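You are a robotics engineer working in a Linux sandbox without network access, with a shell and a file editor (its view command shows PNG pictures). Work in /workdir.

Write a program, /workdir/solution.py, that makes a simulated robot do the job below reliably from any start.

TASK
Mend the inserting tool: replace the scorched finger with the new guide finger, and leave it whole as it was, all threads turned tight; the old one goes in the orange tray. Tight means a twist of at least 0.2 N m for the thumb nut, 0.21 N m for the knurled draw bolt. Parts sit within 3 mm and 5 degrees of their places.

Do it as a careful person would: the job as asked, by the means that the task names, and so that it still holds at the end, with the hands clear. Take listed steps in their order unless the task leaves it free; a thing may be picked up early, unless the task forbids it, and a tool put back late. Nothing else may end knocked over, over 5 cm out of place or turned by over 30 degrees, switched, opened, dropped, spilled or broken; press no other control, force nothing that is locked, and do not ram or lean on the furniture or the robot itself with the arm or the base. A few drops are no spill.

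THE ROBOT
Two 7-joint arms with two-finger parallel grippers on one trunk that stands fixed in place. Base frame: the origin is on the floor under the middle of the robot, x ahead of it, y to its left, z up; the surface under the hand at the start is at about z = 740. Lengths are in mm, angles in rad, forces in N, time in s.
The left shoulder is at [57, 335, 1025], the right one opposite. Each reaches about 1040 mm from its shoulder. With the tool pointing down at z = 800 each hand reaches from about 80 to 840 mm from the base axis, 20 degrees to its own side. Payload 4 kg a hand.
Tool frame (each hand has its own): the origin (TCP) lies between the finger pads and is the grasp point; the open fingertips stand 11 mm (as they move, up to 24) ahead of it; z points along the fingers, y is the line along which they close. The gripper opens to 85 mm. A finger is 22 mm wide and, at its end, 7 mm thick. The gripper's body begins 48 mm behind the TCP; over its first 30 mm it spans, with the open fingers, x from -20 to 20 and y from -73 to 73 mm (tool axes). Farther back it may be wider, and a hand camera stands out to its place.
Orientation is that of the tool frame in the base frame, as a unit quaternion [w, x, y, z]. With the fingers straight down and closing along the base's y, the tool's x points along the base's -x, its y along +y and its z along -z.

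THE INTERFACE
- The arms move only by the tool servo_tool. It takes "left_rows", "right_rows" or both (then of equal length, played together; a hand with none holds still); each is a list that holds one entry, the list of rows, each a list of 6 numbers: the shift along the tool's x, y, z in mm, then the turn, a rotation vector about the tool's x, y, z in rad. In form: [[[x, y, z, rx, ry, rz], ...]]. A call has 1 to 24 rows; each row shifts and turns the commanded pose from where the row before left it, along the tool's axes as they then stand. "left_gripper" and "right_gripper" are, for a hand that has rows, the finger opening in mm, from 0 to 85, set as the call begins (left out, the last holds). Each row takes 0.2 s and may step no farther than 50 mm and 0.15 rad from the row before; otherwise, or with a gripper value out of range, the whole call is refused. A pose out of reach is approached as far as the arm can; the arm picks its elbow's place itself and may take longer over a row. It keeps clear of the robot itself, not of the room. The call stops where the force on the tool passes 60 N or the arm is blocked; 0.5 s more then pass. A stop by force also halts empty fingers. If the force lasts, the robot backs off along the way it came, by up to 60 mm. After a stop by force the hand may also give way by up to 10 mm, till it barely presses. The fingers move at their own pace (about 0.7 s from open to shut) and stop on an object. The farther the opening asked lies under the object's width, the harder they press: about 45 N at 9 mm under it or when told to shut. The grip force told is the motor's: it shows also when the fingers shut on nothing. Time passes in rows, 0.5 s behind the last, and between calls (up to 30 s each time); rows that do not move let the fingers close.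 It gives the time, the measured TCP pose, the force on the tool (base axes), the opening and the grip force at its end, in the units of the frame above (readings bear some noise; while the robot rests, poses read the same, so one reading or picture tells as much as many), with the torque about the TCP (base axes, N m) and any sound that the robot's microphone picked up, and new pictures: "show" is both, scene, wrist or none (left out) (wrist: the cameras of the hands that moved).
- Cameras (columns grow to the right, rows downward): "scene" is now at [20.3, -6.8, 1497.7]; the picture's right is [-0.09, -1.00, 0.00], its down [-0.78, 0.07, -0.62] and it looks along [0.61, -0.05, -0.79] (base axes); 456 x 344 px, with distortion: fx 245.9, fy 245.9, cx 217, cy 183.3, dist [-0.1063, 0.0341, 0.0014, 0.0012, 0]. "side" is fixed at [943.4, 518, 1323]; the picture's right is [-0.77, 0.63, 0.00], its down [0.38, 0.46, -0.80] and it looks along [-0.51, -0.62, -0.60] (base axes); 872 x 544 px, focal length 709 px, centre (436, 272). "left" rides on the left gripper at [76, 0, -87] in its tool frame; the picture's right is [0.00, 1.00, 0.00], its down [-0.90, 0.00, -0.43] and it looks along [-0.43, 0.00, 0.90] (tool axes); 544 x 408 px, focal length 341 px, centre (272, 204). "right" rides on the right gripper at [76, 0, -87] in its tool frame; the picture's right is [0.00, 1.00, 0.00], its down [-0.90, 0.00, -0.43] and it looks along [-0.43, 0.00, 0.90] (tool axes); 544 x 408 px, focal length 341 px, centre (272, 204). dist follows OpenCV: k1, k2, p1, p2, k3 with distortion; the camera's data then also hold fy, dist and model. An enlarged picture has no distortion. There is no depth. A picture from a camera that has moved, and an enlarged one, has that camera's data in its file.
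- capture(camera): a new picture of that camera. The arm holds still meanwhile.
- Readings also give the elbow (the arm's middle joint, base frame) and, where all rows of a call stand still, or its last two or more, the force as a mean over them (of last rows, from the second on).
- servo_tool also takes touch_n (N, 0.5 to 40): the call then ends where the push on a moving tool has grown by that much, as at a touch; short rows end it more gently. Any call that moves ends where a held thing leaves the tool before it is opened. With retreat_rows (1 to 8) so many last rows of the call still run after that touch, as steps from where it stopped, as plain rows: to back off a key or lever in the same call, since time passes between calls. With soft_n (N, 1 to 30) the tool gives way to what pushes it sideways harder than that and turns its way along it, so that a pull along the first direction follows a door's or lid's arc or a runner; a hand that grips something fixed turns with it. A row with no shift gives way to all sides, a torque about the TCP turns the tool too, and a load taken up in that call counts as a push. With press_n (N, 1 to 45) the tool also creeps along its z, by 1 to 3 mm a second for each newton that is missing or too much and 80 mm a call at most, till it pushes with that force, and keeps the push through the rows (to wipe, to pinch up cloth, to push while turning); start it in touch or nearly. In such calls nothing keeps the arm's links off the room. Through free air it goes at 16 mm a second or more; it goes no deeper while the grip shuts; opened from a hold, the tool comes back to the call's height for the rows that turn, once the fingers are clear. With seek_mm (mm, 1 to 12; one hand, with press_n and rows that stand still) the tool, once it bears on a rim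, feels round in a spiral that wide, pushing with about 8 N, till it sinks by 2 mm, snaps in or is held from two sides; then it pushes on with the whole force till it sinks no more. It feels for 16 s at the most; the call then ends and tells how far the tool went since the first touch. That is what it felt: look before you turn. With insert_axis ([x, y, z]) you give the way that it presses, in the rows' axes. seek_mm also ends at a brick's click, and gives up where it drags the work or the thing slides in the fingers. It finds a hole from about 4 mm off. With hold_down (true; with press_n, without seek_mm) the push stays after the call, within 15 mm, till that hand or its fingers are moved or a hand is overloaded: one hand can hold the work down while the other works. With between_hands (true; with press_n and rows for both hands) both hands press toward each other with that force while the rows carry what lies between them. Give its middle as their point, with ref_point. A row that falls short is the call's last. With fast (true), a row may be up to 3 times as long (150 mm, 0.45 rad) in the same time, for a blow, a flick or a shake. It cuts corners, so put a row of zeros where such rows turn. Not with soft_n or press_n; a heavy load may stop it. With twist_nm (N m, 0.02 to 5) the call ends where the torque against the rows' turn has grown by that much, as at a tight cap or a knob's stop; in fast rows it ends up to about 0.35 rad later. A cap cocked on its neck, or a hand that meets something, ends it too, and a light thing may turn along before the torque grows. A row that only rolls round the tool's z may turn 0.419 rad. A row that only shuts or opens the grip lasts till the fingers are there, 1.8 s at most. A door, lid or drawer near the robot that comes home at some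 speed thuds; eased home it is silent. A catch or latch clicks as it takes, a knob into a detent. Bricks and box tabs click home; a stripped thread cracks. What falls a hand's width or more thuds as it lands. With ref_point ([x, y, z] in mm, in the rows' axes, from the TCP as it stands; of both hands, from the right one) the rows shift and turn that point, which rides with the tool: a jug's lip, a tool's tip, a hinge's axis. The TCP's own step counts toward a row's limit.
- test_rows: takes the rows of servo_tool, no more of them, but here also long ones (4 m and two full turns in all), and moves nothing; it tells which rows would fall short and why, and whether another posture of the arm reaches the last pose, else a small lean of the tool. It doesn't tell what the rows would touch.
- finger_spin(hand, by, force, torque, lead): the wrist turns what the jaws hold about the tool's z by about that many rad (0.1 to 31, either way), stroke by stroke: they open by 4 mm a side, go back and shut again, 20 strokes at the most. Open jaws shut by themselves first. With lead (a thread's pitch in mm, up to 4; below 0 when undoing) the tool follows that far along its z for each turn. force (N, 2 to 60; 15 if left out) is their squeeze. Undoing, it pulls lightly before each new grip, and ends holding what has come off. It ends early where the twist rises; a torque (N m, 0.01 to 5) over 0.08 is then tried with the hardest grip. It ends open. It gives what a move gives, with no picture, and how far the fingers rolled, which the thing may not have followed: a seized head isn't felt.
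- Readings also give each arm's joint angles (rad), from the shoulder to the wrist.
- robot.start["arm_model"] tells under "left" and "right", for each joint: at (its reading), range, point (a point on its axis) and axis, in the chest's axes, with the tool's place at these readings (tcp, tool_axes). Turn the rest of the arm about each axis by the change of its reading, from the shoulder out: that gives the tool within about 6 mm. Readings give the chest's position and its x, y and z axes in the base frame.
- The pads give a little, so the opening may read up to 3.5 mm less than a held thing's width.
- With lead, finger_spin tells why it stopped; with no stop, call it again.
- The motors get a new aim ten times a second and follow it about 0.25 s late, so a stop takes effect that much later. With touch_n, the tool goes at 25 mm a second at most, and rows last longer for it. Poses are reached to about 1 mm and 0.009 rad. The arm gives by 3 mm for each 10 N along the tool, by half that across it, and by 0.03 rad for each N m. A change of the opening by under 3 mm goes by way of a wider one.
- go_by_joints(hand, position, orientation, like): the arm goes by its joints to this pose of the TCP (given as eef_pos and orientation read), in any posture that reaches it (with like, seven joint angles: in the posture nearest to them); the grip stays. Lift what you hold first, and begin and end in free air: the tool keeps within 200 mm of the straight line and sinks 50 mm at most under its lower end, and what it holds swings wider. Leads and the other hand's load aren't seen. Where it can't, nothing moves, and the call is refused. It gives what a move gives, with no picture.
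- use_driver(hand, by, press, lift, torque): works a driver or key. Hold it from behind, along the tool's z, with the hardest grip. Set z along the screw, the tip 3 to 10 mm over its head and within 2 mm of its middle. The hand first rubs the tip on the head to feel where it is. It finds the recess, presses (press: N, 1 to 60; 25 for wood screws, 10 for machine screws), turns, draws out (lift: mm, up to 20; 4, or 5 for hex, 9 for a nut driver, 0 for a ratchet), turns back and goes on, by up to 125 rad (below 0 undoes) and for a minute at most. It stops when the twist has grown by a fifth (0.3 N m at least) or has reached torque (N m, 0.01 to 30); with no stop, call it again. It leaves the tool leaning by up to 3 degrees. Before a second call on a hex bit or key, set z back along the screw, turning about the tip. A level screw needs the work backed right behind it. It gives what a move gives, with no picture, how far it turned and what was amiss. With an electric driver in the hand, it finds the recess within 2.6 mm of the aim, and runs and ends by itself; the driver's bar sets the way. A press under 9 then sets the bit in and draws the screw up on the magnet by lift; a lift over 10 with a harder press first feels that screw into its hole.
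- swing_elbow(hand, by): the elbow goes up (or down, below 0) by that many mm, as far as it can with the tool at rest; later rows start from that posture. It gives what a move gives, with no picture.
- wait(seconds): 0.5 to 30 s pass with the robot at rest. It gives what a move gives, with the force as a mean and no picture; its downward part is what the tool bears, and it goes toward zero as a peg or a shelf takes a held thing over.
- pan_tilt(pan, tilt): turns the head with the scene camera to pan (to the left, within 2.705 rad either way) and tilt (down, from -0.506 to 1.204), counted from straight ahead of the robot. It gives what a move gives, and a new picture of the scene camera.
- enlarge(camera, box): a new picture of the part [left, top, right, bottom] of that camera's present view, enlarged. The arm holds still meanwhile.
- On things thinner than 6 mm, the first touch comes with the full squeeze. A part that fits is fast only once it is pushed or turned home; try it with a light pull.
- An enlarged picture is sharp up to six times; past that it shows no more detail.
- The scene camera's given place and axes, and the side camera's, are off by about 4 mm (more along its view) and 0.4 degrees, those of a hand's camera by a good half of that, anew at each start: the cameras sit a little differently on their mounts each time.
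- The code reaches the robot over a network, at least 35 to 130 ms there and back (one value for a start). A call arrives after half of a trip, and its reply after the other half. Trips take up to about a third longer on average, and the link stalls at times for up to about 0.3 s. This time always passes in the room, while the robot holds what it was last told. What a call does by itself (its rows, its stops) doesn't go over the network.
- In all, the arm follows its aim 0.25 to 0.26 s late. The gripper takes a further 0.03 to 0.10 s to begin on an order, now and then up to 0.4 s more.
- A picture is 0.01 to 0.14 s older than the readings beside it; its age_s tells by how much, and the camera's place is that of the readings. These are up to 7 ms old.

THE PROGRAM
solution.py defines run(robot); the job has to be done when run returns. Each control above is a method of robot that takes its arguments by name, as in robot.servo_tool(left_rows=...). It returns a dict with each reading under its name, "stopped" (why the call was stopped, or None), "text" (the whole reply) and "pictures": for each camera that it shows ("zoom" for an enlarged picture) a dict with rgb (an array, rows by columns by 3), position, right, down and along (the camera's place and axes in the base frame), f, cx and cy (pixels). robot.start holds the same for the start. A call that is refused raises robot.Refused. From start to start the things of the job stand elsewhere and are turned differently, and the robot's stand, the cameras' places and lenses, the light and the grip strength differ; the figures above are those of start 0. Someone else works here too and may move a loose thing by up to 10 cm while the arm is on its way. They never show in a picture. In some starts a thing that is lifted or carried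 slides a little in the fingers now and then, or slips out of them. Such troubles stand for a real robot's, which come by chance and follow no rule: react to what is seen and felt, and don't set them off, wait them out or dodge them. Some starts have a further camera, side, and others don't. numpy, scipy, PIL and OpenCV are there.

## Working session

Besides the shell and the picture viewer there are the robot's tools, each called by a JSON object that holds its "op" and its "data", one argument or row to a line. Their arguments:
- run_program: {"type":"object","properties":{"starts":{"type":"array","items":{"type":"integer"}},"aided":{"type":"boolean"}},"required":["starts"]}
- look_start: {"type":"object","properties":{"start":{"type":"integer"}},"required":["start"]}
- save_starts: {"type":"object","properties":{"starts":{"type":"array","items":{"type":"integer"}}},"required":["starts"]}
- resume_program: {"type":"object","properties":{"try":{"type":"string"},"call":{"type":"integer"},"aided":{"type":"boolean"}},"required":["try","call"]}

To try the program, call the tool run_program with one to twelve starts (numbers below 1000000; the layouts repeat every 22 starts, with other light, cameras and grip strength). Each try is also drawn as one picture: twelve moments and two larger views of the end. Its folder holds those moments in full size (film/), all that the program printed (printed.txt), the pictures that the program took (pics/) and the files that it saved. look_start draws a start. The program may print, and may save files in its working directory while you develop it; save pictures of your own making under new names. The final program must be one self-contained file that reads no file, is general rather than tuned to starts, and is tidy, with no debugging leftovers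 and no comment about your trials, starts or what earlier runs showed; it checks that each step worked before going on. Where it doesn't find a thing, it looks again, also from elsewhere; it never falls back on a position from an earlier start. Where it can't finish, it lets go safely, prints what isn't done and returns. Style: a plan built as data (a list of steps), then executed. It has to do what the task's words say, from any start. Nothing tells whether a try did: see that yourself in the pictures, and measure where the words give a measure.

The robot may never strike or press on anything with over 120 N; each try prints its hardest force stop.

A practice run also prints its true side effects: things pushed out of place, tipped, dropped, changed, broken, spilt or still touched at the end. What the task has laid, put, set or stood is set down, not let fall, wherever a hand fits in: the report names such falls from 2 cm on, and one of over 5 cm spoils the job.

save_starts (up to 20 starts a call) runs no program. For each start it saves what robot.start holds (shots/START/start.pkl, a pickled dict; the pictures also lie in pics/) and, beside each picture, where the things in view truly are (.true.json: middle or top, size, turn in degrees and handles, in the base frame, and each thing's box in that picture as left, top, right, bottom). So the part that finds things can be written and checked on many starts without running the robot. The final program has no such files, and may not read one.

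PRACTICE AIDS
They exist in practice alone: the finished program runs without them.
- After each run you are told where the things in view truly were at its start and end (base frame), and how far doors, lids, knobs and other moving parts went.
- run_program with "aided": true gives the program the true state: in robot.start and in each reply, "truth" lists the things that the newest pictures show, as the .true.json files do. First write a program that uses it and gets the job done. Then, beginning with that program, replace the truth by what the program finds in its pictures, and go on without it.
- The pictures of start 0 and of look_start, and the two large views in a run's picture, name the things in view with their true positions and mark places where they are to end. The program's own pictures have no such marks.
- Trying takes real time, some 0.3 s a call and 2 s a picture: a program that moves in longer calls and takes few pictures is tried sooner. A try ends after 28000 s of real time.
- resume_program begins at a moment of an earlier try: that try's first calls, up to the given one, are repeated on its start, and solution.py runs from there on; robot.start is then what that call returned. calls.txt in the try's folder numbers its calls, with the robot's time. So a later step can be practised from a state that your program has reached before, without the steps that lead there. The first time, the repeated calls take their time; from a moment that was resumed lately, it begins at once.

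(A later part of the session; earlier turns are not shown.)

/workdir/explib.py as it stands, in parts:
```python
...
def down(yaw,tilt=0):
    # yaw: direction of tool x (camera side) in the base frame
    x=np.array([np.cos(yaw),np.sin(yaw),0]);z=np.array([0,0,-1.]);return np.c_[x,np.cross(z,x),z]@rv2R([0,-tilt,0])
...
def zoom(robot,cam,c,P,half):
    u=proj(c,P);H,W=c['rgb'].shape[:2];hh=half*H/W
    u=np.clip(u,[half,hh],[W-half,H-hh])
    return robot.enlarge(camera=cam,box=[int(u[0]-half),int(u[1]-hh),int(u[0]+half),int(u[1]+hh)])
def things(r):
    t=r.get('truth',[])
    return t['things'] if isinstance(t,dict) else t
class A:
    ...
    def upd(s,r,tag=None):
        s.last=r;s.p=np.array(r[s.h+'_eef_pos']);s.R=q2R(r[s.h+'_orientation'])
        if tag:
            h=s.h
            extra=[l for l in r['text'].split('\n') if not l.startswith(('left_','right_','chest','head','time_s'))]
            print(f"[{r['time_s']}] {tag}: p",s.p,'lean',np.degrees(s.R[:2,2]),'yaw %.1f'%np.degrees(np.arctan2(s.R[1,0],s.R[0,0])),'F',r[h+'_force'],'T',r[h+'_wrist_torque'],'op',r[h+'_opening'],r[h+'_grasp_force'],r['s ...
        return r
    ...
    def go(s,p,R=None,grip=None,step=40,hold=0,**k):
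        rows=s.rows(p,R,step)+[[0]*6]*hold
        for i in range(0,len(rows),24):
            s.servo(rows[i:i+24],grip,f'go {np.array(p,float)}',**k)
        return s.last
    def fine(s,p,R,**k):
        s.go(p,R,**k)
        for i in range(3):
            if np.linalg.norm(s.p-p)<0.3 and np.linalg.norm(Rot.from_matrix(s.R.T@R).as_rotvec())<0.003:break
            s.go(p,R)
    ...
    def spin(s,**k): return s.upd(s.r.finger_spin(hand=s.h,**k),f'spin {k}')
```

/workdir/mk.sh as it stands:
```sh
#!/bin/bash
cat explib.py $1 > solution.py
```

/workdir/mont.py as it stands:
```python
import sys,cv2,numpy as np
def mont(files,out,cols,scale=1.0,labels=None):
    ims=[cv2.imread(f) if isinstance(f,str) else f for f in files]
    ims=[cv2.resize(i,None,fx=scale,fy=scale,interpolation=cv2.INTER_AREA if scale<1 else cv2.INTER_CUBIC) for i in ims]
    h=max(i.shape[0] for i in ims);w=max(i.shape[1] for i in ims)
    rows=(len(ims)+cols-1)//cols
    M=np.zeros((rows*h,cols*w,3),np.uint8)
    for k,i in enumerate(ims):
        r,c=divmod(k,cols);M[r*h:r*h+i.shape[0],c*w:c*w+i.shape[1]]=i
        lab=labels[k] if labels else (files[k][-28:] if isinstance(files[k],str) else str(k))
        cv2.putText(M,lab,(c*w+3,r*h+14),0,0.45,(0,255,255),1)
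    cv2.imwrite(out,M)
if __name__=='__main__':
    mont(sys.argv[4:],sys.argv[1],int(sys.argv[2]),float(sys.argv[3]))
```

{"op": "run_program", "data": {
  "starts": [0],
  "aided": true
}}

```text
start 0: the program ran to its end; ended at 47 s after 56 calls; force stops 0; side effects: none; picture: runs/006_start0/film.png
truly, at the start (base frame, mm): guide finger middle [605.0, 80.0, 797.0], turned -90.0 degrees; guide finger middle [622.0, 90.0, 797.0], turned -30.0 degrees; guide finger middle [622.0, 110.0, 797.0], turned 30.0 degrees; guide finger middle [605.0, 120.0, 797.0], turned 90.0 degrees; guide finger middle [665.0, -110.0, 783.0], turned -90.0 degrees; guide finger middle [588.0, 90.0, 797.0], turned -150.0 degrees; clamp ring middle [605.0, 100.0, 784.0], turned -90.0 degrees; bronze stripper middle [605.0, 100.0, 814.0], turned -90.0 degrees; guide cap middle [605.0, 100.0, 839.0], turned -90.0 degrees; thumb nut middle [605.0, 162.0, 798.0], turned -90.0 degrees; thumb nut middle [605.0, 38.0, 799.0], turned -90.0 degrees; knurled draw bolt middle [605.0, 100.0, 818.0], turned -90.0 degrees; scorched finger middle [588.0, 110.0, 797.0], turned 150.0 degrees; orange tray top [564.0, -111.0, 744.0], turned -5.0 degrees; orange tray middle [564.0, -111.0, 755.0], turned -5.0 degrees; inserting tool leaflet middle [814.0, 70.0, 873.0], turned -83.0 degrees
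truly, at the end (base frame, mm): guide finger middle [605.0, 80.0, 797.0], turned -90.0 degrees; guide finger middle [622.0, 90.0, 797.0], turned -30.0 degrees; guide finger middle [622.0, 110.0, 797.0], turned 30.0 degrees; guide finger middle [605.0, 120.0, 797.0], turned 90.0 degrees; guide finger middle [665.0, -110.0, 783.0], turned -90.0 degrees; guide finger middle [588.0, 90.0, 797.0], turned -150.0 degrees; clamp ring middle [605.0, 100.0, 784.0], turned -90.0 degrees; bronze stripper middle [605.0, 100.0, 814.0], turned -90.0 degrees; guide cap middle [605.0, 100.0, 839.0], turned -90.0 degrees; thumb nut middle [605.0, 162.0, 798.0], turned -90.0 degrees; thumb nut middle [605.0, 38.0, 799.0], turned -90.0 degrees; knurled draw bolt middle [605.0, 100.0, 818.0], turned -90.0 degrees; scorched finger middle [588.0, 110.0, 797.0], turned 150.0 degrees; orange tray top [564.0, -111.0, 744.0], turned -5.0 degrees; orange tray middle [564.0, -111.0, 755.0], turned -5.0 degrees; inserting tool leaflet middle [814.0, 70.0, 873.0], turned -83.0 degrees
 -0.3, -0.2] T [0.02, 0.02, 0.0] op 85.2 0.0 None ["left joints allow a turn about the tool's z of: [1.92, -6.109]"]
[33.4] go [620. 250. 950.]: p [620.1 250.6 949.4] lean [28.91 24.31] yaw -140.1 F [0.0, 0.5, 0.2] T [-0.02, 0.0, -0.01] op 85.2 0.1 None ["left joints allow a turn about the tool's z of: [1.92, -6.109]"]
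[34.2] go [620. 250. 950.]: p [620.1 249.8 951. ] lean [29.59 24.07] yaw -140.3 F [-0.4, 0.2, -0.3] T [-0.01, -0.03, 0.0] op 85.2 0.2 None ["left joints allow a turn about the tool's z of: [1.92, -6.109]"]
[35.0] grip 85: p [620.  249.7 950.9] lean [29.59 24.07] yaw -140.3 F [-0.4, 0.2, -0.9] T [0.03, 0.0, -0.01] op 85.2 0.1 None ["left joints allow a turn about the tool's z of: [1.92, -6.109]"]
[36.4] grip 56: p [620.  249.7 950.9] lean [29.59 24.07] yaw -140.3 F [-0.1, 0.7, -0.2] T [0.04, 0.0, 0.03] op 56.5 0.1 None ["left joints allow a turn about the tool's z of: [1.92, -6.109]"]
[37.5] grip 36: p [620.  249.7 950.9] lean [29.59 24.07] yaw -140.3 F [0.2, 0.7, -0.5] T [-0.03, 0.03, 0.0] op 36.1 0.0 None ["left joints allow a turn about the tool's z of: [1.92, -6.109]"]
[38.6] grip 26: p [620.  249.7 950.9] lean [29.59 24.07] yaw -140.3 F [0.4, -0.3, 0.5] T [-0.02, -0.02, 0.01] op 26.3 0.2 None ["left joints allow a turn about the tool's z of: [1.92, -6.109]"]
[39.8] grip 14: p [620.  249.7 950.9] lean [29.59 24.07] yaw -140.3 F [-0.2, -0.4, -0.8] T [0.04, 0.01, -0.01] op 14.5 0.1 None ["left joints allow a turn about the tool's z of: [1.92, -6.109]"]
[41.0] grip 5: p [620.  249.7 950.9] lean [29.59 24.07] yaw -140.3 F [-0.2, 0.3, -0.3] T [0.0, -0.02, -0.04] op 4.8 0.0 None ["left joints allow a turn about the tool's z of: [1.92, -6.109]"]
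[44.1] go [620. 250. 950.]: p [621.6 250.1 949.6] lean [29.25 24.38] yaw -50.1 F [0.1, 0.3, -0.6] T [-0.03, -0.01, 0.03] op 4.8 0.1 None ["left joints allow a turn about the tool's z of: [3.491, -4.538]"]
[45.0] go [620. 250. 950.]: p [619.6 250.4 949.9] lean [29.32 24.43] yaw -50.3 F [0.9, 0.2, -0.5] T [0.0, -0.03, -0.01] op 4.8 0.1 None ["left joints allow a turn about the tool's z of: [3.491, -2.793]"]
[45.8] go [620. 250. 950.]: p [619.6 249.8 950.7] lean [29.28 24.08] yaw -50.6 F [0.1, -0.1, -0.3] T [0.0, -0.05, 0.02] op 4.8 0.0 None ["left joints allow a turn about the tool's z of: [3.491, -2.793]"]
[46.6] go [620. 250. 950.]: p [619.9 250.6 950.5] lean [29.28 24.08] yaw -50.6 F [-0.1, 0.2, -0.8] T [0.0, 0.0, 0.01] op 4.8 0.1 None ["left joints allow a turn about the tool's z of: [3.491, -4.538]"]
```

```bash
cd /workdir; d=$(ls -d runs/* | tail -1); python3 mont.py v/a.png 2 1 $d/pics/*zoom.png
```

```text
(no output)
```

View /workdir/v/a.png

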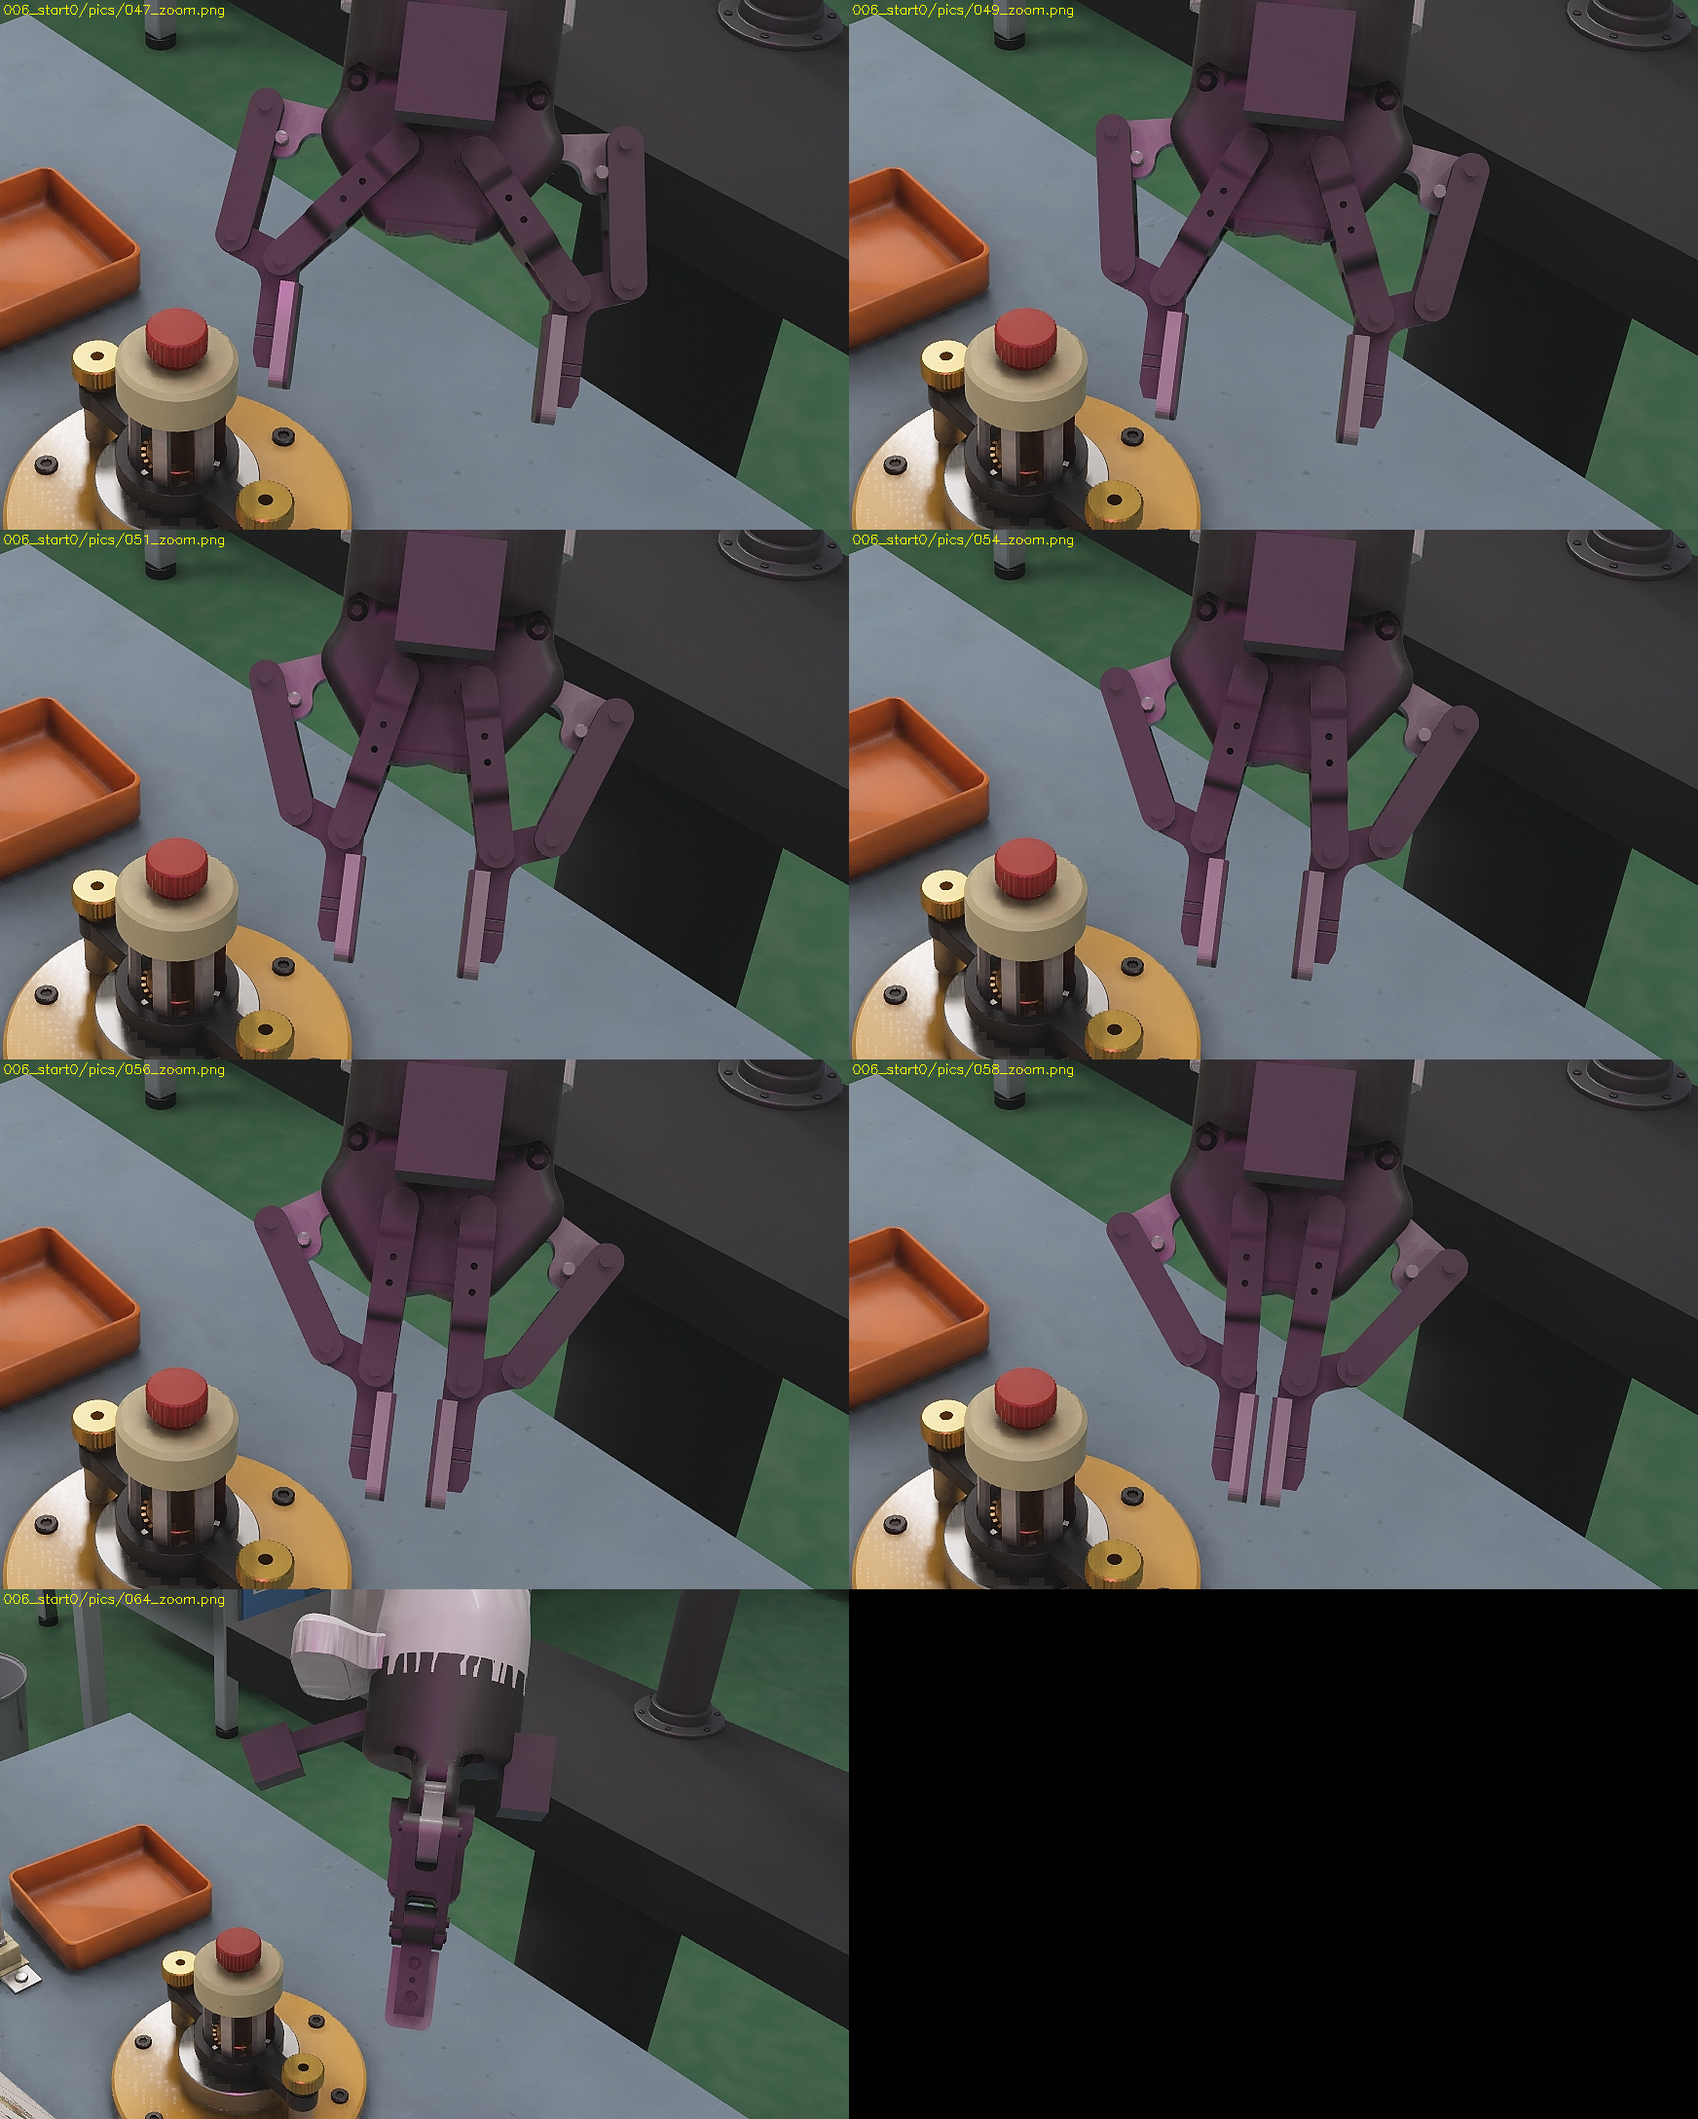

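```bash
cd /workdir; cut -c1-150 runs/006_start0/printed.txt | head -45; head -c 900 runs/006_start0/printed.txt
```

```text
<class 'list'> [{'name': 'guide finger', 'centre': [605.0, 80.0, 797.0], 'size': [11.0, 7.0, 77.0], 'yaw': -90.0, 'tilt': 0, 'foot_top_z': [758.0, 836
[1.4] go [520. 200. 950.]: p [520.7 198.7 950.4] lean [0. 0.] yaw 180.0 F [0.7, 0.3, 0.0] T [0.0, 0.0, 0.03] op 85.2 0.1 None ["left joints allow a tu
[2.2] servo: p [520.5 199.  950.8] lean [0. 0.] yaw -179.9 F [0.0, 0.1, 0.2] T [0.01, 0.03, -0.01] op 85.2 0.0 None ["left joints allow a turn about t
[3.0] servo: p [520.5 199.1 950.8] lean [0. 0.] yaw -179.9 F [-0.4, -0.4, 0.1] T [-0.01, 0.04, 0.0] op 85.2 0.1 None ["left joints allow a turn about 
[3.8] go [520. 200. 950.]: p [519.5 200.2 949.6] lean [0. 0.] yaw -179.9 F [0.7, 0.5, -0.1] T [0.01, 0.0, -0.02] op 85.2 0.0 None ["left joints allow 
[4.6] go [520. 200. 950.]: p [520.  200.2 949.5] lean [0. 0.] yaw 179.5 F [-0.7, -0.2, 0.0] T [-0.04, -0.03, 0.02] op 85.2 0.1 None ["left joints allo
[5.5] x 0.3: p [520.  200.3 949.7] lean [0. 0.] yaw 179.5 F [-0.1, 0.2, -0.1] T [0.03, 0.0, 0.02] op 85.2 0.1 None ["left joints allow a turn about th
[6.3] x 0.3: p [519.  200.5 949.7] lean [0. 0.] yaw 179.5 F [0.3, -0.4, 0.1] T [0.02, 0.01, -0.02] op 85.2 0.1 None ["left joints allow a turn about t
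[7.1] x 0.3: p [519.1 200.4 949.8] lean [0. 0.] yaw 179.5 F [0.4, 0.1, -0.1] T [-0.02, -0.01, -0.06] op 85.2 0.1 None ["left joints allow a turn about
[7.9] x 0.3: p [519.1 200.4 949.7] lean [0. 0.] yaw 179.5 F [1.0, 0.1, 0.1] T [-0.01, 0.01, 0.01] op 85.2 0.1 None ["left joints allow a turn about th
[8.8] x -0.3: p [519.1 200.4 949.7] lean [0. 0.] yaw 179.5 F [0.2, 0.2, 0.4] T [0.0, 0.03, -0.01] op 85.2 0.1 None ["left joints allow a turn about th
[9.6] x -0.3: p [519.1 200.4 949.7] lean [0. 0.] yaw 179.5 F [0.0, -0.2, -0.2] T [-0.02, 0.01, 0.0] op 85.2 0.0 None ["left joints allow a turn about 
[10.4] x -0.3: p [519.1 200.4 949.7] lean [0. 0.] yaw 179.5 F [-0.6, 0.5, 0.0] T [-0.04, 0.03, -0.01] op 85.2 0.0 None ["left joints allow a turn abou
[11.2] x -0.3: p [520.2 200.4 949.8] lean [0. 0.] yaw 179.5 F [-0.9, -0.2, 0.2] T [0.03, 0.01, -0.04] op 85.2 0.0 None ["left joints allow a turn abou
[12.0] x 1: p [519.  200.3 949.6] lean [0. 0.] yaw 179.5 F [-0.1, -0.4, -0.3] T [0.0, 0.03, 0.04] op 85.2 0.2 None ["left joints allow a turn about th
[12.9] x 1: p [518.1 200.7 949.8] lean [0. 0.] yaw 179.5 F [-0.3, 0.2, -0.1] T [-0.02, 0.0, -0.04] op 85.2 0.0 None ["left joints allow a turn about t
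[13.7] x -1: p [519.4 200.6 950. ] lean [0. 0.] yaw 179.5 F [-0.3, 0.1, 0.4] T [0.02, 0.02, -0.02] op 85.2 0.1 None ["left joints allow a turn about t
[14.5] x -1: p [520.3 200.2 949.7] lean [ 0.11 -0.  ] yaw 179.5 F [0.2, -0.1, 0.2] T [0.02, 0.0, 0.0] op 85.2 0.2 None ["left joints allow a turn abou
[15.3] y 0.3: p [520.2 200.7 949. ] lean [0. 0.] yaw 179.5 F [-0.2, -0.6, 0.3] T [0.0, -0.01, 0.04] op 85.2 0.1 None ["left joints allow a turn about 
[16.1] y 0.3: p [520.4 200.4 949.9] lean [0. 0.] yaw 179.5 F [0.3, -0.2, -0.4] T [0.03, -0.03, 0.01] op 85.2 0.1 None ["left joints allow a turn about
[16.9] y 0.3: p [520.3 201.6 949.1] lean [0. 0.] yaw 179.5 F [-0.1, -0.3, 0.3] T [0.02, 0.0, -0.02] op 85.2 0.1 None ["left joints allow a turn about 
[17.8] y 0.3: p [520.2 201.4 949.1] lean [0. 0.] yaw 179.5 F [-0.1, -0.3, 0.0] T [0.0, 0.01, -0.01] op 85.2 0.0 None ["left joints allow a turn about 
[18.6] y -0.3: p [520.3 201.5 949.1] lean [0. 0.] yaw 179.5 F [-0.7, 0.2, 0.7] T [0.03, -0.02, -0.01] op 85.2 0.1 None ["left joints allow a turn abou
[19.4] y -0.3: p [519.7 200.1 949.8] lean [ 0.11 -0.  ] yaw 179.5 F [-1.2, 0.1, -0.6] T [0.02, 0.02, -0.02] op 85.2 0.0 None ["left joints allow a tur
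[20.2] y -0.3: p [519.6 200.3 949.6] lean [0. 0.] yaw 179.5 F [-0.8, 0.1, 0.0] T [0.0, 0.02, 0.01] op 85.2 0.0 None ["left joints allow a turn about t
[21.0] y -0.3: p [519.6 200.3 949.6] lean [0. 0.] yaw 179.5 F [0.4, 0.4, 0.5] T [-0.01, 0.01, 0.0] op 85.2 0.1 None ["left joints allow a turn about t
[21.9] y 1: p [520.5 201.6 949.4] lean [0. 0.] yaw 179.5 F [-0.6, 0.4, -0.1] T [0.02, -0.01, 0.0] op 85.2 0.1 None ["left joints allow a turn about th
[22.7] y 1: p [520.4 202.7 949.7] lean [0. 0.] yaw 179.5 F [0.7, 0.5, -0.6] T [0.03, 0.02, 0.0] op 85.2 0.0 None ["left joints allow a turn about the 
[23.5] y -1: p [520.2 201.8 949.6] lean [0. 0.] yaw 179.5 F [-1.3, -0.5, -1.5] T [0.0, 0.02, -0.01] op 85.2 0.0 None ["left joints allow a turn about 
[24.3] y -1: p [520.4 200.7 949.8] lean [0. 0.] yaw 179.5 F [0.0, -0.6, -0.2] T [0.01, 0.0, 0.03] op 85.2 0.0 None ["left joints allow a turn about th
[25.1] rx 0.003: p [520.3 200.7 949.8] lean [0. 0.] yaw 179.5 F [0.1, 0.2, 0.4] T [0.01, 0.01, 0.04] op 85.2 0.0 None ["left joints allow a turn about
[26.2] rx 0.003: p [520.4 200.7 949.9] lean [-0.   -0.46] yaw 179.7 F [-0.3, -0.4, 0.3] T [-0.02, 0.01, -0.01] op 85.2 0.0 None ["left joints allow a 
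[27.0] rx 0.003: p [520.4 200.8 949.8] lean [-0.   -0.46] yaw 179.7 F [0.1, 0.0, -0.1] T [-0.02, -0.02, 0.02] op 85.2 0.1 None ["left joints allow a t
[27.9] rx -0.003: p [520.4 200.8 949.9] lean [-0.   -0.46] yaw 179.7 F [1.2, 0.5, 0.3] T [-0.02, 0.02, 0.04] op 85.2 0.0 None ["left joints allow a tu
[28.7] rx -0.003: p [520.3 200.7 949.9] lean [0. 0.] yaw 179.5 F [0.2, -0.6, 0.7] T [0.0, -0.01, 0.04] op 85.2 0.1 None ["left joints allow a turn abo
[29.5] rx -0.003: p [520.4 200.7 949.9] lean [ 0.11 -0.  ] yaw 179.5 F [-1.0, -0.2, -0.6] T [-0.02, 0.0, 0.04] op 85.2 0.0 None ["left joints allow a 
[31.7] go [620. 250. 950.]: p [618.8 250.1 950.1] lean [28.99 24.2 ] yaw -140.1 F [0.4, 1.0, 0.0] T [-0.03, 0.06, -0.02] op 85.2 0.0 None ["left joint
[32.5] go [620. 250. 950.]: p [620.2 249.5 949.2] lean [29.61 24.46] yaw -140.6 F [-1.2, -0.3, -0.2] T [0.02, 0.02, 0.0] op 85.2 0.0 None ["left joint
[33.4] go [620. 250. 950.]: p [620.1 250.6 949.4] lean [28.91 24.31] yaw -140.1 F [0.0, 0.5, 0.2] T [-0.02, 0.0, -0.01] op 85.2 0.1 None ["left joints
[34.2] go [620. 250. 950.]: p [620.1 249.8 951. ] lean [29.59 24.07] yaw -140.3 F [-0.4, 0.2, -0.3] T [-0.01, -0.03, 0.0] op 85.2 0.2 None ["left join
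[35.0] grip 85: p [620.  249.7 950.9] lean [29.59 24.07] yaw -140.3 F [-0.4, 0.2, -0.9] T [0.03, 0.0, -0.01] op 85.2 0.1 None ["left joints allow a tu
[36.4] grip 56: p [620.  249.7 950.9] lean [29.59 24.07] yaw -140.3 F [-0.1, 0.7, -0.2] T [0.04, 0.0, 0.03] op 56.5 0.1 None ["left joints allow a tur
[37.5] grip 36: p [620.  249.7 950.9] lean [29.59 24.07] yaw -140.3 F [0.2, 0.7, -0.5] T [-0.03, 0.03, 0.0] op 36.1 0.0 None ["left joints allow a tur
[38.6] grip 26: p [620.  249.7 950.9] lean [29.59 24.07] yaw -140.3 F [0.4, -0.3, 0.5] T [-0.02, -0.02, 0.01] op 26.3 0.2 None ["left joints allow a t
[39.8] grip 14: p [620.  249.7 950.9] lean [29.59 24.07] yaw -140.3 F [-0.2, -0.4, -0.8] T [0.04, 0.01, -0.01] op 14.5 0.1 None ["left joints allow a 
<class 'list'> [{'name': 'guide finger', 'centre': [605.0, 80.0, 797.0], 'size': [11.0, 7.0, 77.0], 'yaw': -90.0, 'tilt': 0, 'foot_top_z': [758.0, 836.0]}, {'name': 'guide finger', 'centre': [622.0, 90.0, 797.0], 'size': [11.0, 7.0, 77.0], 'yaw': -30.0, 'tilt': 0, 'foot_top_z': [758.0, 836.0]}, {'name': 'guide finger', 'centre': [622.0, 110.0, 797.0], 'size': [11.0, 7.0, 77.0], 'yaw': 30.0, 'tilt': 0, 'foot_top_z': [758.0, 836.0]}, {'name': 'guide finger', 'centre': [605.0, 120.0, 797.0], 'size': [11.0, 7.0, 77.0], 'yaw': 90.0, 'tilt': 0, 'foot_top_z': [758.0, 836.0]}, {'name': 'guide finger', 'centre': [665
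[1.4] go [520. 200. 950.]: p [520.7 198.7 950.4] lean [0. 0.] yaw 180.0 F [0.7, 0.3, 0.0] T [0.0, 0.0, 0.03] op 85.2 0.1 None ["left joints allow a turn about the tool's z of: [1.047, -6.283]"]
[2.2] servo: p [520.5 199.  950.8] lean [0. 0.] yaw -179.9 F [0.0, 0.1, 0.2] T [0.01, 0.03
```

```bash
cd /workdir; cat >> explib.py <<'E'
def tip(w): return -32.6+np.sqrt(57.15**2-(w/2-5.5)**2)
def tell(r,*names):
    for t in things(r):
        if any(n in t['name'] for n in names) and 'centre' in t: print('     T',t['name'],t['centre'],t['yaw'],t['tilt'],t['foot_top_z'],{k:v for k,v in t.items() if k not in('name','centre','yaw','tilt','foot_top_z','size','box')})
E
sed -i "s/('left_','right_','chest','head','time_s')/('left_','right_','chest','head','time_s','left joints','right joints')/" explib.py
cat > e2.py <<'E'
def run(robot):
    L=A(robot,'left');side=robot.start['pictures']['side']
    C=np.array([605,100,0.]);Z=np.array([0,0,1.])
    R=down(np.radians(200))
    L.go(C+Z*930,R,grip=44)
    L.fine(C+Z*900,R)
    L.fine(C+Z*877,R)
    tell(zoom(robot,'side',side,C+Z*850,150),'bolt')
    for i in range(4):
        r=L.spin(by=-20,force=30,lead=-1.0)
        if i==0: print(r['text'],list(r))
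        tell(zoom(robot,'side',side,C+Z*850,150),'bolt')
        if r['left_opening']<30:break
E
./mk.sh e2.py
```

```text
(no output)
```

{"op": "run_program", "data": {
  "starts": [0],
  "aided": true
}}

```text
start 0: the program ran to its end; ended at 149 s after 14 calls; force stops 0; side effects: it bolt is still touched; picture: runs/007_start0/film.png
truly, at the start (base frame, mm): guide finger middle [605.0, 80.0, 797.0], turned -90.0 degrees; guide finger middle [622.0, 90.0, 797.0], turned -30.0 degrees; guide finger middle [622.0, 110.0, 797.0], turned 30.0 degrees; guide finger middle [605.0, 120.0, 797.0], turned 90.0 degrees; guide finger middle [665.0, -110.0, 783.0], turned -90.0 degrees; guide finger middle [588.0, 90.0, 797.0], turned -150.0 degrees; clamp ring middle [605.0, 100.0, 784.0], turned -90.0 degrees; bronze stripper middle [605.0, 100.0, 814.0], turned -90.0 degrees; guide cap middle [605.0, 100.0, 839.0], turned -90.0 degrees; thumb nut middle [605.0, 162.0, 798.0], turned -90.0 degrees; thumb nut middle [605.0, 38.0, 799.0], turned -90.0 degrees; knurled draw bolt middle [605.0, 100.0, 818.0], turned -90.0 degrees; scorched finger middle [588.0, 110.0, 797.0], turned 150.0 degrees; orange tray top [564.0, -111.0, 744.0], turned -5.0 degrees; orange tray middle [564.0, -111.0, 755.0], turned -5.0 degrees; inserting tool leaflet middle [814.0, 70.0, 873.0], turned -83.0 degrees
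truly, at the end (base frame, mm): guide finger middle [605.0, 80.0, 797.0], turned -90.0 degrees; guide finger middle [622.0, 90.0, 797.0], turned -30.0 degrees; guide finger middle [622.0, 110.0, 797.0], turned 30.0 degrees; guide finger middle [605.0, 120.0, 797.0], turned 90.0 degrees; guide finger middle [665.0, -110.0, 783.0], turned -90.0 degrees; guide finger middle [587.0, 90.0, 797.0], turned -150.0 degrees; clamp ring middle [605.0, 100.0, 784.0], turned -90.0 degrees; bronze stripper middle [605.0, 100.0, 814.0], turned -91.0 degrees; guide cap middle [605.0, 100.0, 839.0], turned -90.0 degrees; thumb nut middle [605.0, 162.0, 798.0], turned -90.0 degrees; thumb nut middle [605.0, 38.0, 799.0], turned -90.0 degrees; knurled draw bolt middle [605.0, 100.0, 827.0], turned 51.0 degrees; scorched finger middle [587.0, 110.0, 797.0], turned 150.0 degrees; orange tray top [564.0, -111.0, 744.0], turned -5.0 degrees; inserting tool leaflet middle [814.0, 70.0, 873.0], turned -83.0 degrees; orange tray middle [564.0, -111.0, 755.0], turned -5.0 degrees
.4] T [-0.01, 0.03, 0.01] op 43.9 0.1 None []
[8.4] go [605. 100. 877.]: p [605.5  99.2 876. ] lean [-0.25  0.07] yaw -160.2 F [-1.5, 0.7, -0.9] T [-0.02, 0.01, 0.0] op 43.9 0.1 None []
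[9.2] go [605. 100. 877.]: p [605.7 100.5 877.9] lean [ 0.36 -0.05] yaw -160.2 F [0.2, 0.2, 0.4] T [0.0, 0.03, -0.01] op 43.9 0.1 None []
[10.1] go [605. 100. 877.]: p [604.1  99.5 876.7] lean [-0.25  0.07] yaw -159.7 F [0.8, 0.6, 0.1] T [-0.01, 0.02, -0.03] op 43.9 0.1 None []
     T knurled draw bolt [605.0, 100.0, 818.0] -90.0 0 [770.0, 867.0] {}
[81.3] spin {'by': -20, 'force': 30, 'lead': -1.0}: p [605.5 100.3 879.4] lean [-0.56 -0.33] yaw 150.3 F [-0.2, 0.2, 0.6] T [-0.01, 0.02, 0.0] op 41.2 0.0 None ['fingers rolled: -14.853', 'strokes: 6']
time_s: 81.3
left_eef_pos: [605.5, 100.3, 879.4]
left_orientation: [-0.004, 0.256, 0.967, -0.004]
left_force: [-0.2, 0.2, 0.6]
left_mean force: [0.05, -0.25, 0.0]
left_wrist_torque: [-0.01, 0.02, 0.0]
left_opening: 41.2
left_grasp_force: 0.0
left_joint angles: [0.644, 0.846, 0.529, 1.183, -0.424, 1.222, -2.742]
left_elbow: [317.9, 144.6, 1300.5]
right_eef_pos: [521.4, -152.3, 1031.1]
right_orientation: [0.0, 0.0, 1.0, 0.0]
right_force: [-0.5, -0.5, -0.5]
right_mean force: [-0.15, -0.04, -0.03]
right_wrist_torque: [-0.01, -0.01, 0.0]
right_opening: 85.2
right_grasp_force: 0.1
right_joint angles: [0.0, 0.536, -0.632, 1.293, 0.311, 1.41, 2.529]
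right_elbow: [269.7, -335.8, 1389.1]
chest position: [-0.1, 0.0, 1024.7]
chest axes: [[1.0, 0.0, 0.0], [0.0, 1.0, 0.0], [0.0, 0.0, 1.0]]
head pan, tilt: [-0.089, 0.906]
fingers rolled: -14.853
strokes: 6 ['stopped', 'text', 'time_s', 'left_eef_pos', 'left_orientation', 'left_force', 'left_mean force', 'left_wrist_torque', 'left_opening', 'left_grasp_force', 'left_joint angles', 'left_elbow', 'right_eef_pos', 'right_orientation', 'right_force', 'right_mean force', 'right_wrist_torque', 'right_opening', 'right_grasp_force', 'right_joint angles', 'right_elbow', 'chest position', 'chest axes', 'head pan, tilt', 'fingers rolled', 'strokes', 'truth', 'pictures']
     T knurled draw bolt [605.0, 100.0, 821.0] 41.0 0 [772.0, 869.0] {}
[149.2] spin {'by': -20, 'force': 30, 'lead': -1.0}: p [605.6 100.2 886.3] lean [0.06 0.34] yaw 160.3 F [-0.3, 0.9, -0.1] T [-0.02, 0.0, -0.02] op 28.1 45.0 it has come off its thread and is still held ['fingers rolled: -12.741', 'strokes: 5', 'stopped: it has come off its thread and is still held']
     T knurled draw bolt [605.0, 100.0, 827.0] 51.0 1 [779.0, 876.0] {}
```

```bash
cd /workdir; d=$(ls -d runs/* | tail -1); cat $d/printed.txt; python3 mont.py v/a.png 3 0.6 $d/pics/*zoom.png
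```

```text
[2.6] go [605. 100. 930.]: p [603.4 101.7 930.9] lean [0.23 0.04] yaw -160.0 F [0.0, 0.0, 0.7] T [0.02, 0.0, 0.0] op 43.9 0.0 None []
[3.5] go [605. 100. 900.]: p [606.   97.3 900.1] lean [-0.34 -0.06] yaw -160.0 F [0.7, -0.1, 0.0] T [-0.02, 0.01, 0.03] op 43.9 0.0 None []
[5.1] go [605. 100. 900.]: p [604.4  99.  898.6] lean [ 0.25 -0.07] yaw -160.0 F [0.8, -0.8, -0.2] T [0.04, 0.0, 0.01] op 43.9 0.1 None []
[6.0] go [605. 100. 900.]: p [604.6 100.2 900. ] lean [ 0.25 -0.07] yaw -160.0 F [0.5, -0.1, 0.3] T [0.0, -0.02, 0.0] op 43.9 0.1 None []
[6.8] go [605. 100. 900.]: p [605.7 100.9 899.5] lean [-0.34 -0.06] yaw -160.5 F [-0.7, 0.4, -0.8] T [0.01, 0.02, 0.01] op 43.9 0.2 None []
[7.6] go [605. 100. 877.]: p [604.2 100.8 877.6] lean [-0.13  0.09] yaw -159.6 F [-0.8, 0.5, -0.4] T [-0.01, 0.03, 0.01] op 43.9 0.1 None []
[8.4] go [605. 100. 877.]: p [605.5  99.2 876. ] lean [-0.25  0.07] yaw -160.2 F [-1.5, 0.7, -0.9] T [-0.02, 0.01, 0.0] op 43.9 0.1 None []
[9.2] go [605. 100. 877.]: p [605.7 100.5 877.9] lean [ 0.36 -0.05] yaw -160.2 F [0.2, 0.2, 0.4] T [0.0, 0.03, -0.01] op 43.9 0.1 None []
[10.1] go [605. 100. 877.]: p [604.1  99.5 876.7] lean [-0.25  0.07] yaw -159.7 F [0.8, 0.6, 0.1] T [-0.01, 0.02, -0.03] op 43.9 0.1 None []
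     T knurled draw bolt [605.0, 100.0, 818.0] -90.0 0 [770.0, 867.0] {}
[81.3] spin {'by': -20, 'force': 30, 'lead': -1.0}: p [605.5 100.3 879.4] lean [-0.56 -0.33] yaw 150.3 F [-0.2, 0.2, 0.6] T [-0.01, 0.02, 0.0] op 41.2 0.0 None ['fingers rolled: -14.853', 'strokes: 6']
time_s: 81.3
left_eef_pos: [605.5, 100.3, 879.4]
left_orientation: [-0.004, 0.256, 0.967, -0.004]
left_force: [-0.2, 0.2, 0.6]
left_mean force: [0.05, -0.25, 0.0]
left_wrist_torque: [-0.01, 0.02, 0.0]
left_opening: 41.2
left_grasp_force: 0.0
left_joint angles: [0.644, 0.846, 0.529, 1.183, -0.424, 1.222, -2.742]
left_elbow: [317.9, 144.6, 1300.5]
right_eef_pos: [521.4, -152.3, 1031.1]
right_orientation: [0.0, 0.0, 1.0, 0.0]
right_force: [-0.5, -0.5, -0.5]
right_mean force: [-0.15, -0.04, -0.03]
right_wrist_torque: [-0.01, -0.01, 0.0]
right_opening: 85.2
right_grasp_force: 0.1
right_joint angles: [0.0, 0.536, -0.632, 1.293, 0.311, 1.41, 2.529]
right_elbow: [269.7, -335.8, 1389.1]
chest position: [-0.1, 0.0, 1024.7]
chest axes: [[1.0, 0.0, 0.0], [0.0, 1.0, 0.0], [0.0, 0.0, 1.0]]
head pan, tilt: [-0.089, 0.906]
fingers rolled: -14.853
strokes: 6 ['stopped', 'text', 'time_s', 'left_eef_pos', 'left_orientation', 'left_force', 'left_mean force', 'left_wrist_torque', 'left_opening', 'left_grasp_force', 'left_joint angles', 'left_elbow', 'right_eef_pos', 'right_orientation', 'right_force', 'right_mean force', 'right_wrist_torque', 'right_opening', 'right_grasp_force', 'right_joint angles', 'right_elbow', 'chest position', 'chest axes', 'head pan, tilt', 'fingers rolled', 'strokes', 'truth', 'pictures']
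     T knurled draw bolt [605.0, 100.0, 821.0] 41.0 0 [772.0, 869.0] {}
[149.2] spin {'by': -20, 'force': 30, 'lead': -1.0}: p [605.6 100.2 886.3] lean [0.06 0.34] yaw 160.3 F [-0.3, 0.9, -0.1] T [-0.02, 0.0, -0.02] op 28.1 45.0 it has come off its thread and is still held ['fingers rolled: -12.741', 'strokes: 5', 'stopped: it has come off its thread and is still held']
     T knurled draw bolt [605.0, 100.0, 827.0] 51.0 1 [779.0, 876.0] {}
```

View /workdir/v/a.png

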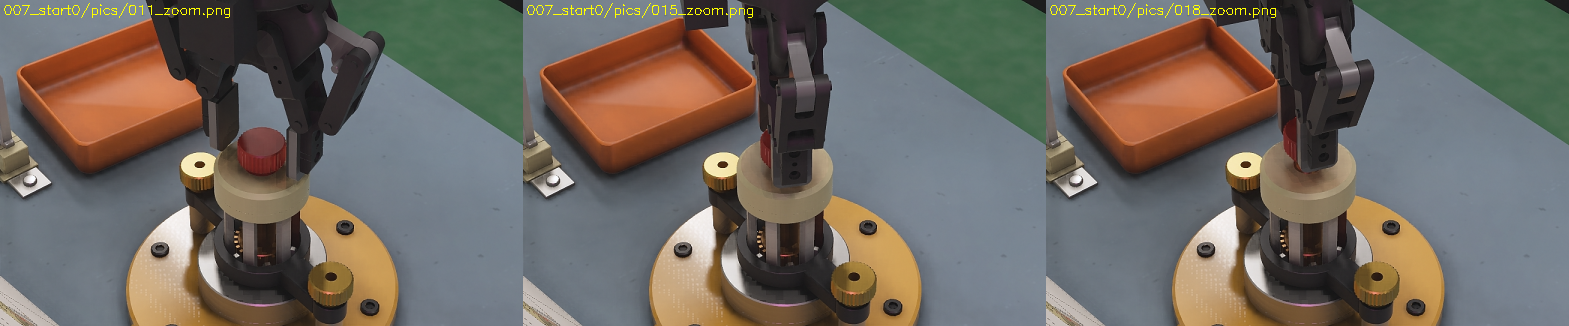

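```bash
cd /workdir; cat runs/007_start0/calls.txt; python3 - <<'E'
import pickle,numpy as np
from scipy.spatial.transform import Rotation as Rot
np.set_printoptions(precision=3,suppress=True)
for s in range(8):
    d=pickle.load(open(f'shots/{s}/start.pkl','rb'))
    for h in('left','right'):
        q=d[h+'_orientation'];R=Rot.from_quat(q[1:]+q[:1]).as_matrix();c=d['pictures'][h]
        print(s,h,R.T@(c['position']-d[h+'_eef_pos']),R.T@c['along'],R.T@c['right'],c['f'],c['cx'],c['rgb'].shape, d['pictures']['scene']['f'])
E
cat > e3.py <<'E'
def run(robot):
    L=A(robot,'left');side=robot.capture(camera='side')['pictures']['side']
    C=np.array([605,100,0.]);Z=np.array([0,0,1.])
    R=L.R.copy()
    L.go(L.p+Z*85,R,step=20,show='wrist')
    tell(zoom(robot,'side',side,C+Z*890,150),'bolt')
    robot.enlarge(camera='left',box=[182,130,362,265])
    zoom(robot,'side',side,C+Z*860,75)
    N=np.array([605,162,0.])
    L.fine(N+Z*935,R)
    r=zoom(robot,'side',side,N+Z*830,75);tell(r,'bolt')
    b=[t for t in things(r) if 'bolt' in t['name']][0]
    L.go(L.p-Z*50,R,touch_n=4,step=5)
    tell(zoom(robot,'side',side,N+Z*830,75),'bolt')
E
./mk.sh e3.py
```

```text
1 2.6 s servo_tool
2 3.5 s servo_tool
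3 5.1 s servo_tool
4 6.0 s servo_tool
5 6.8 s servo_tool
6 7.6 s servo_tool
7 8.4 s servo_tool
8 9.2 s servo_tool
9 10.1 s servo_tool
10 10.2 s enlarge
11 81.3 s finger_spin
12 81.4 s enlarge
13 149.2 s finger_spin
14 149.3 s enlarge
0 left [ 76.098   1.252 -87.1  ] [-0.43  -0.     0.903] [-0.001  1.    -0.   ] 340.9 272.0 (408, 544, 3) 245.9
0 right [ 74.6  -1.4 -85.9] [-0.43   0.001  0.903] [ 0.001  1.    -0.   ] 340.9 272.0 (408, 544, 3) 245.9
1 left [ 75.9  -0.5 -87. ] [-0.432  0.     0.902] [0.001 1.    0.   ] 340.9 272.0 (408, 544, 3) 229.9
1 right [ 75.328   1.    -85.851] [-0.431  0.     0.902] [ 0.001  1.    -0.   ] 340.9 272.0 (408, 544, 3) 229.9
2 left [ 76.3   0.6 -87.1] [-0.43  -0.001  0.903] [-0.     1.     0.001] 340.9 272.0 (408, 544, 3) 270.4
2 right [ 74.601  -0.551 -86.3  ] [-0.43  -0.002  0.903] [-0.002  1.     0.001] 340.9 272.0 (408, 544, 3) 270.4
3 left [ 76.3   0.8 -86.8] [-0.431  0.001  0.902] [ 0.001  1.    -0.001] 340.9 272.0 (408, 544, 3) 232.0
3 right [ 74.5  -0.3 -86.4] [-0.431  0.001  0.902] [ 0.001  1.    -0.001] 340.9 272.0 (408, 544, 3) 232.0
4 left [ 76.1   0.6 -87.3] [-0.432 -0.001  0.902] [0.    1.    0.001] 340.9 272.0 (408, 544, 3) 200.7
4 right [ 74.8  -0.5 -86. ] [-0.432 -0.001  0.902] [0.    1.    0.001] 340.9 272.0 (408, 544, 3) 200.7
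5 left [ 74.5   0.4 -87.1] [-0.43  -0.001  0.903] [-0.002  1.     0.001] 340.9 272.0 (408, 544, 3) 264.4
5 right [ 77.128  -1.3   -85.954] [-0.429 -0.001  0.903] [-0.002  1.    -0.   ] 340.9 272.0 (408, 544, 3) 264.4
6 left [ 76.6   0.6 -86.7] [-0.431  0.001  0.903] [-0.001  1.    -0.001] 340.9 272.0 (408, 544, 3) 233.1
6 right [ 74.5  -0.7 -86.3] [-0.43   0.001  0.903] [-0.     1.    -0.001] 340.9 272.0 (408, 544, 3) 233.1
7 left [ 75.824   0.952 -87.152] [-0.429 -0.001  0.903] [0.001 1.    0.001] 340.9 272.0 (408, 544, 3) 245.4
7 right [ 74.7  -0.7 -86.1] [-0.43  -0.     0.903] [0.002 1.    0.001] 340.9 272.0 (408, 544, 3) 245.4
```

{"op": "resume_program", "data": {
  "try": "runs/007_start0",
  "call": 13,
  "aided": true
}}

```text
start 0: the program ran to its end; ended at 157 s after 12 calls; force stops 0; side effects: it bolt is still touched; picture: runs/008_start0/film.png
truly, at the start (base frame, mm): guide finger middle [605.0, 80.0, 797.0], turned -90.0 degrees; guide finger middle [622.0, 90.0, 797.0], turned -30.0 degrees; guide finger middle [622.0, 110.0, 797.0], turned 30.0 degrees; guide finger middle [605.0, 120.0, 797.0], turned 90.0 degrees; guide finger middle [665.0, -110.0, 783.0], turned -90.0 degrees; guide finger middle [588.0, 90.0, 797.0], turned -150.0 degrees; clamp ring middle [605.0, 100.0, 784.0], turned -90.0 degrees; bronze stripper middle [605.0, 100.0, 814.0], turned -90.0 degrees; guide cap middle [605.0, 100.0, 839.0], turned -90.0 degrees; thumb nut middle [605.0, 162.0, 798.0], turned -90.0 degrees; thumb nut middle [605.0, 38.0, 799.0], turned -90.0 degrees; knurled draw bolt middle [605.0, 100.0, 818.0], turned -90.0 degrees; scorched finger middle [588.0, 110.0, 797.0], turned 150.0 degrees; orange tray top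 [564.0, -111.0, 744.0], turned -5.0 degrees; orange tray middle [564.0, -111.0, 755.0], turned -5.0 degrees; inserting tool leaflet middle [814.0, 70.0, 873.0], turned -83.0 degrees
truly, at the end (base frame, mm): guide finger middle [605.0, 80.0, 797.0], turned -90.0 degrees; guide finger middle [622.0, 90.0, 797.0], turned -30.0 degrees; guide finger middle [622.0, 110.0, 797.0], turned 30.0 degrees; guide finger middle [605.0, 120.0, 797.0], turned 90.0 degrees; guide finger middle [665.0, -110.0, 783.0], turned -90.0 degrees; guide finger middle [587.0, 90.0, 797.0], turned -150.0 degrees; clamp ring middle [605.0, 100.0, 784.0], turned -90.0 degrees; bronze stripper middle [605.0, 100.0, 814.0], turned -91.0 degrees; guide cap middle [605.0, 100.0, 839.0], turned -90.0 degrees; thumb nut middle [605.0, 162.0, 798.0], turned -90.0 degrees; thumb nut middle [605.0, 38.0, 799.0], turned -90.0 degrees; knurled draw bolt middle [605.0, 163.0, 846.0], turned 51.0 degrees; scorched finger middle [587.0, 110.0, 797.0], turned 150.0 degrees; orange tray top [564.0, -111.0, 744.0], turned -5.0 degrees; inserting tool leaflet middle [814.0, 70.0, 873.0], turned -83.0 degrees; orange tray middle [564.0, -111.0, 755.0], turned -5.0 degrees
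[151.0] go [605.5 100.4 971.2]: p [604.4  99.9 971.5] lean [0.06 0.34] yaw 160.3 F [0.8, -0.1, -0.6] T [-0.02, 0.02, 0.03] op 27.9 44.7 None []
     T knurled draw bolt [604.0, 100.0, 913.0] 51.0 1 [864.0, 961.0] {}
[152.3] go [605. 162. 935.]: p [606.1 162.4 936.1] lean [0.04 0.23] yaw 160.2 F [-0.3, -0.1, 0.5] T [-0.01, 0.01, -0.01] op 27.9 45.0 None []
[153.2] go [605. 162. 935.]: p [604.5 161.3 934.4] lean [0.06 0.34] yaw 160.3 F [0.3, -0.2, -0.2] T [-0.01, -0.03, -0.01] op 27.9 44.8 None []
[154.0] go [605. 162. 935.]: p [604.6 162.3 934.3] lean [0.06 0.34] yaw 160.3 F [-0.1, 0.7, -0.4] T [0.02, -0.02, -0.01] op 27.9 44.8 None []
[154.8] go [605. 162. 935.]: p [605.3 163.2 935.7] lean [0.06 0.34] yaw 160.3 F [-0.2, 0.5, -0.2] T [-0.01, -0.02, 0.0] op 27.9 45.3 None []
     T knurled draw bolt [605.0, 163.0, 877.0] 51.0 1 [828.0, 926.0] {}
[157.2] go [605.3 163.2 885.7]: p [605.8 162.7 904.3] lean [0.17 0.32] yaw 160.3 F [2.0, -0.1, 0.1] T [-0.02, -0.1, 0.01] op 27.9 44.5 stopped in row 8 (left hand): the force on the tool changed by as much as was asked; the commanded pose now lies on the row's line, as far along as the tool got ["stopped in row 8 (left hand): the force on the tool changed by as much as was asked; the commanded pose now lies on the row's line, as far along as the tool got"]
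     T knurled draw bolt [605.0, 163.0, 846.0] 51.0 1 [797.0, 894.0] {}
```

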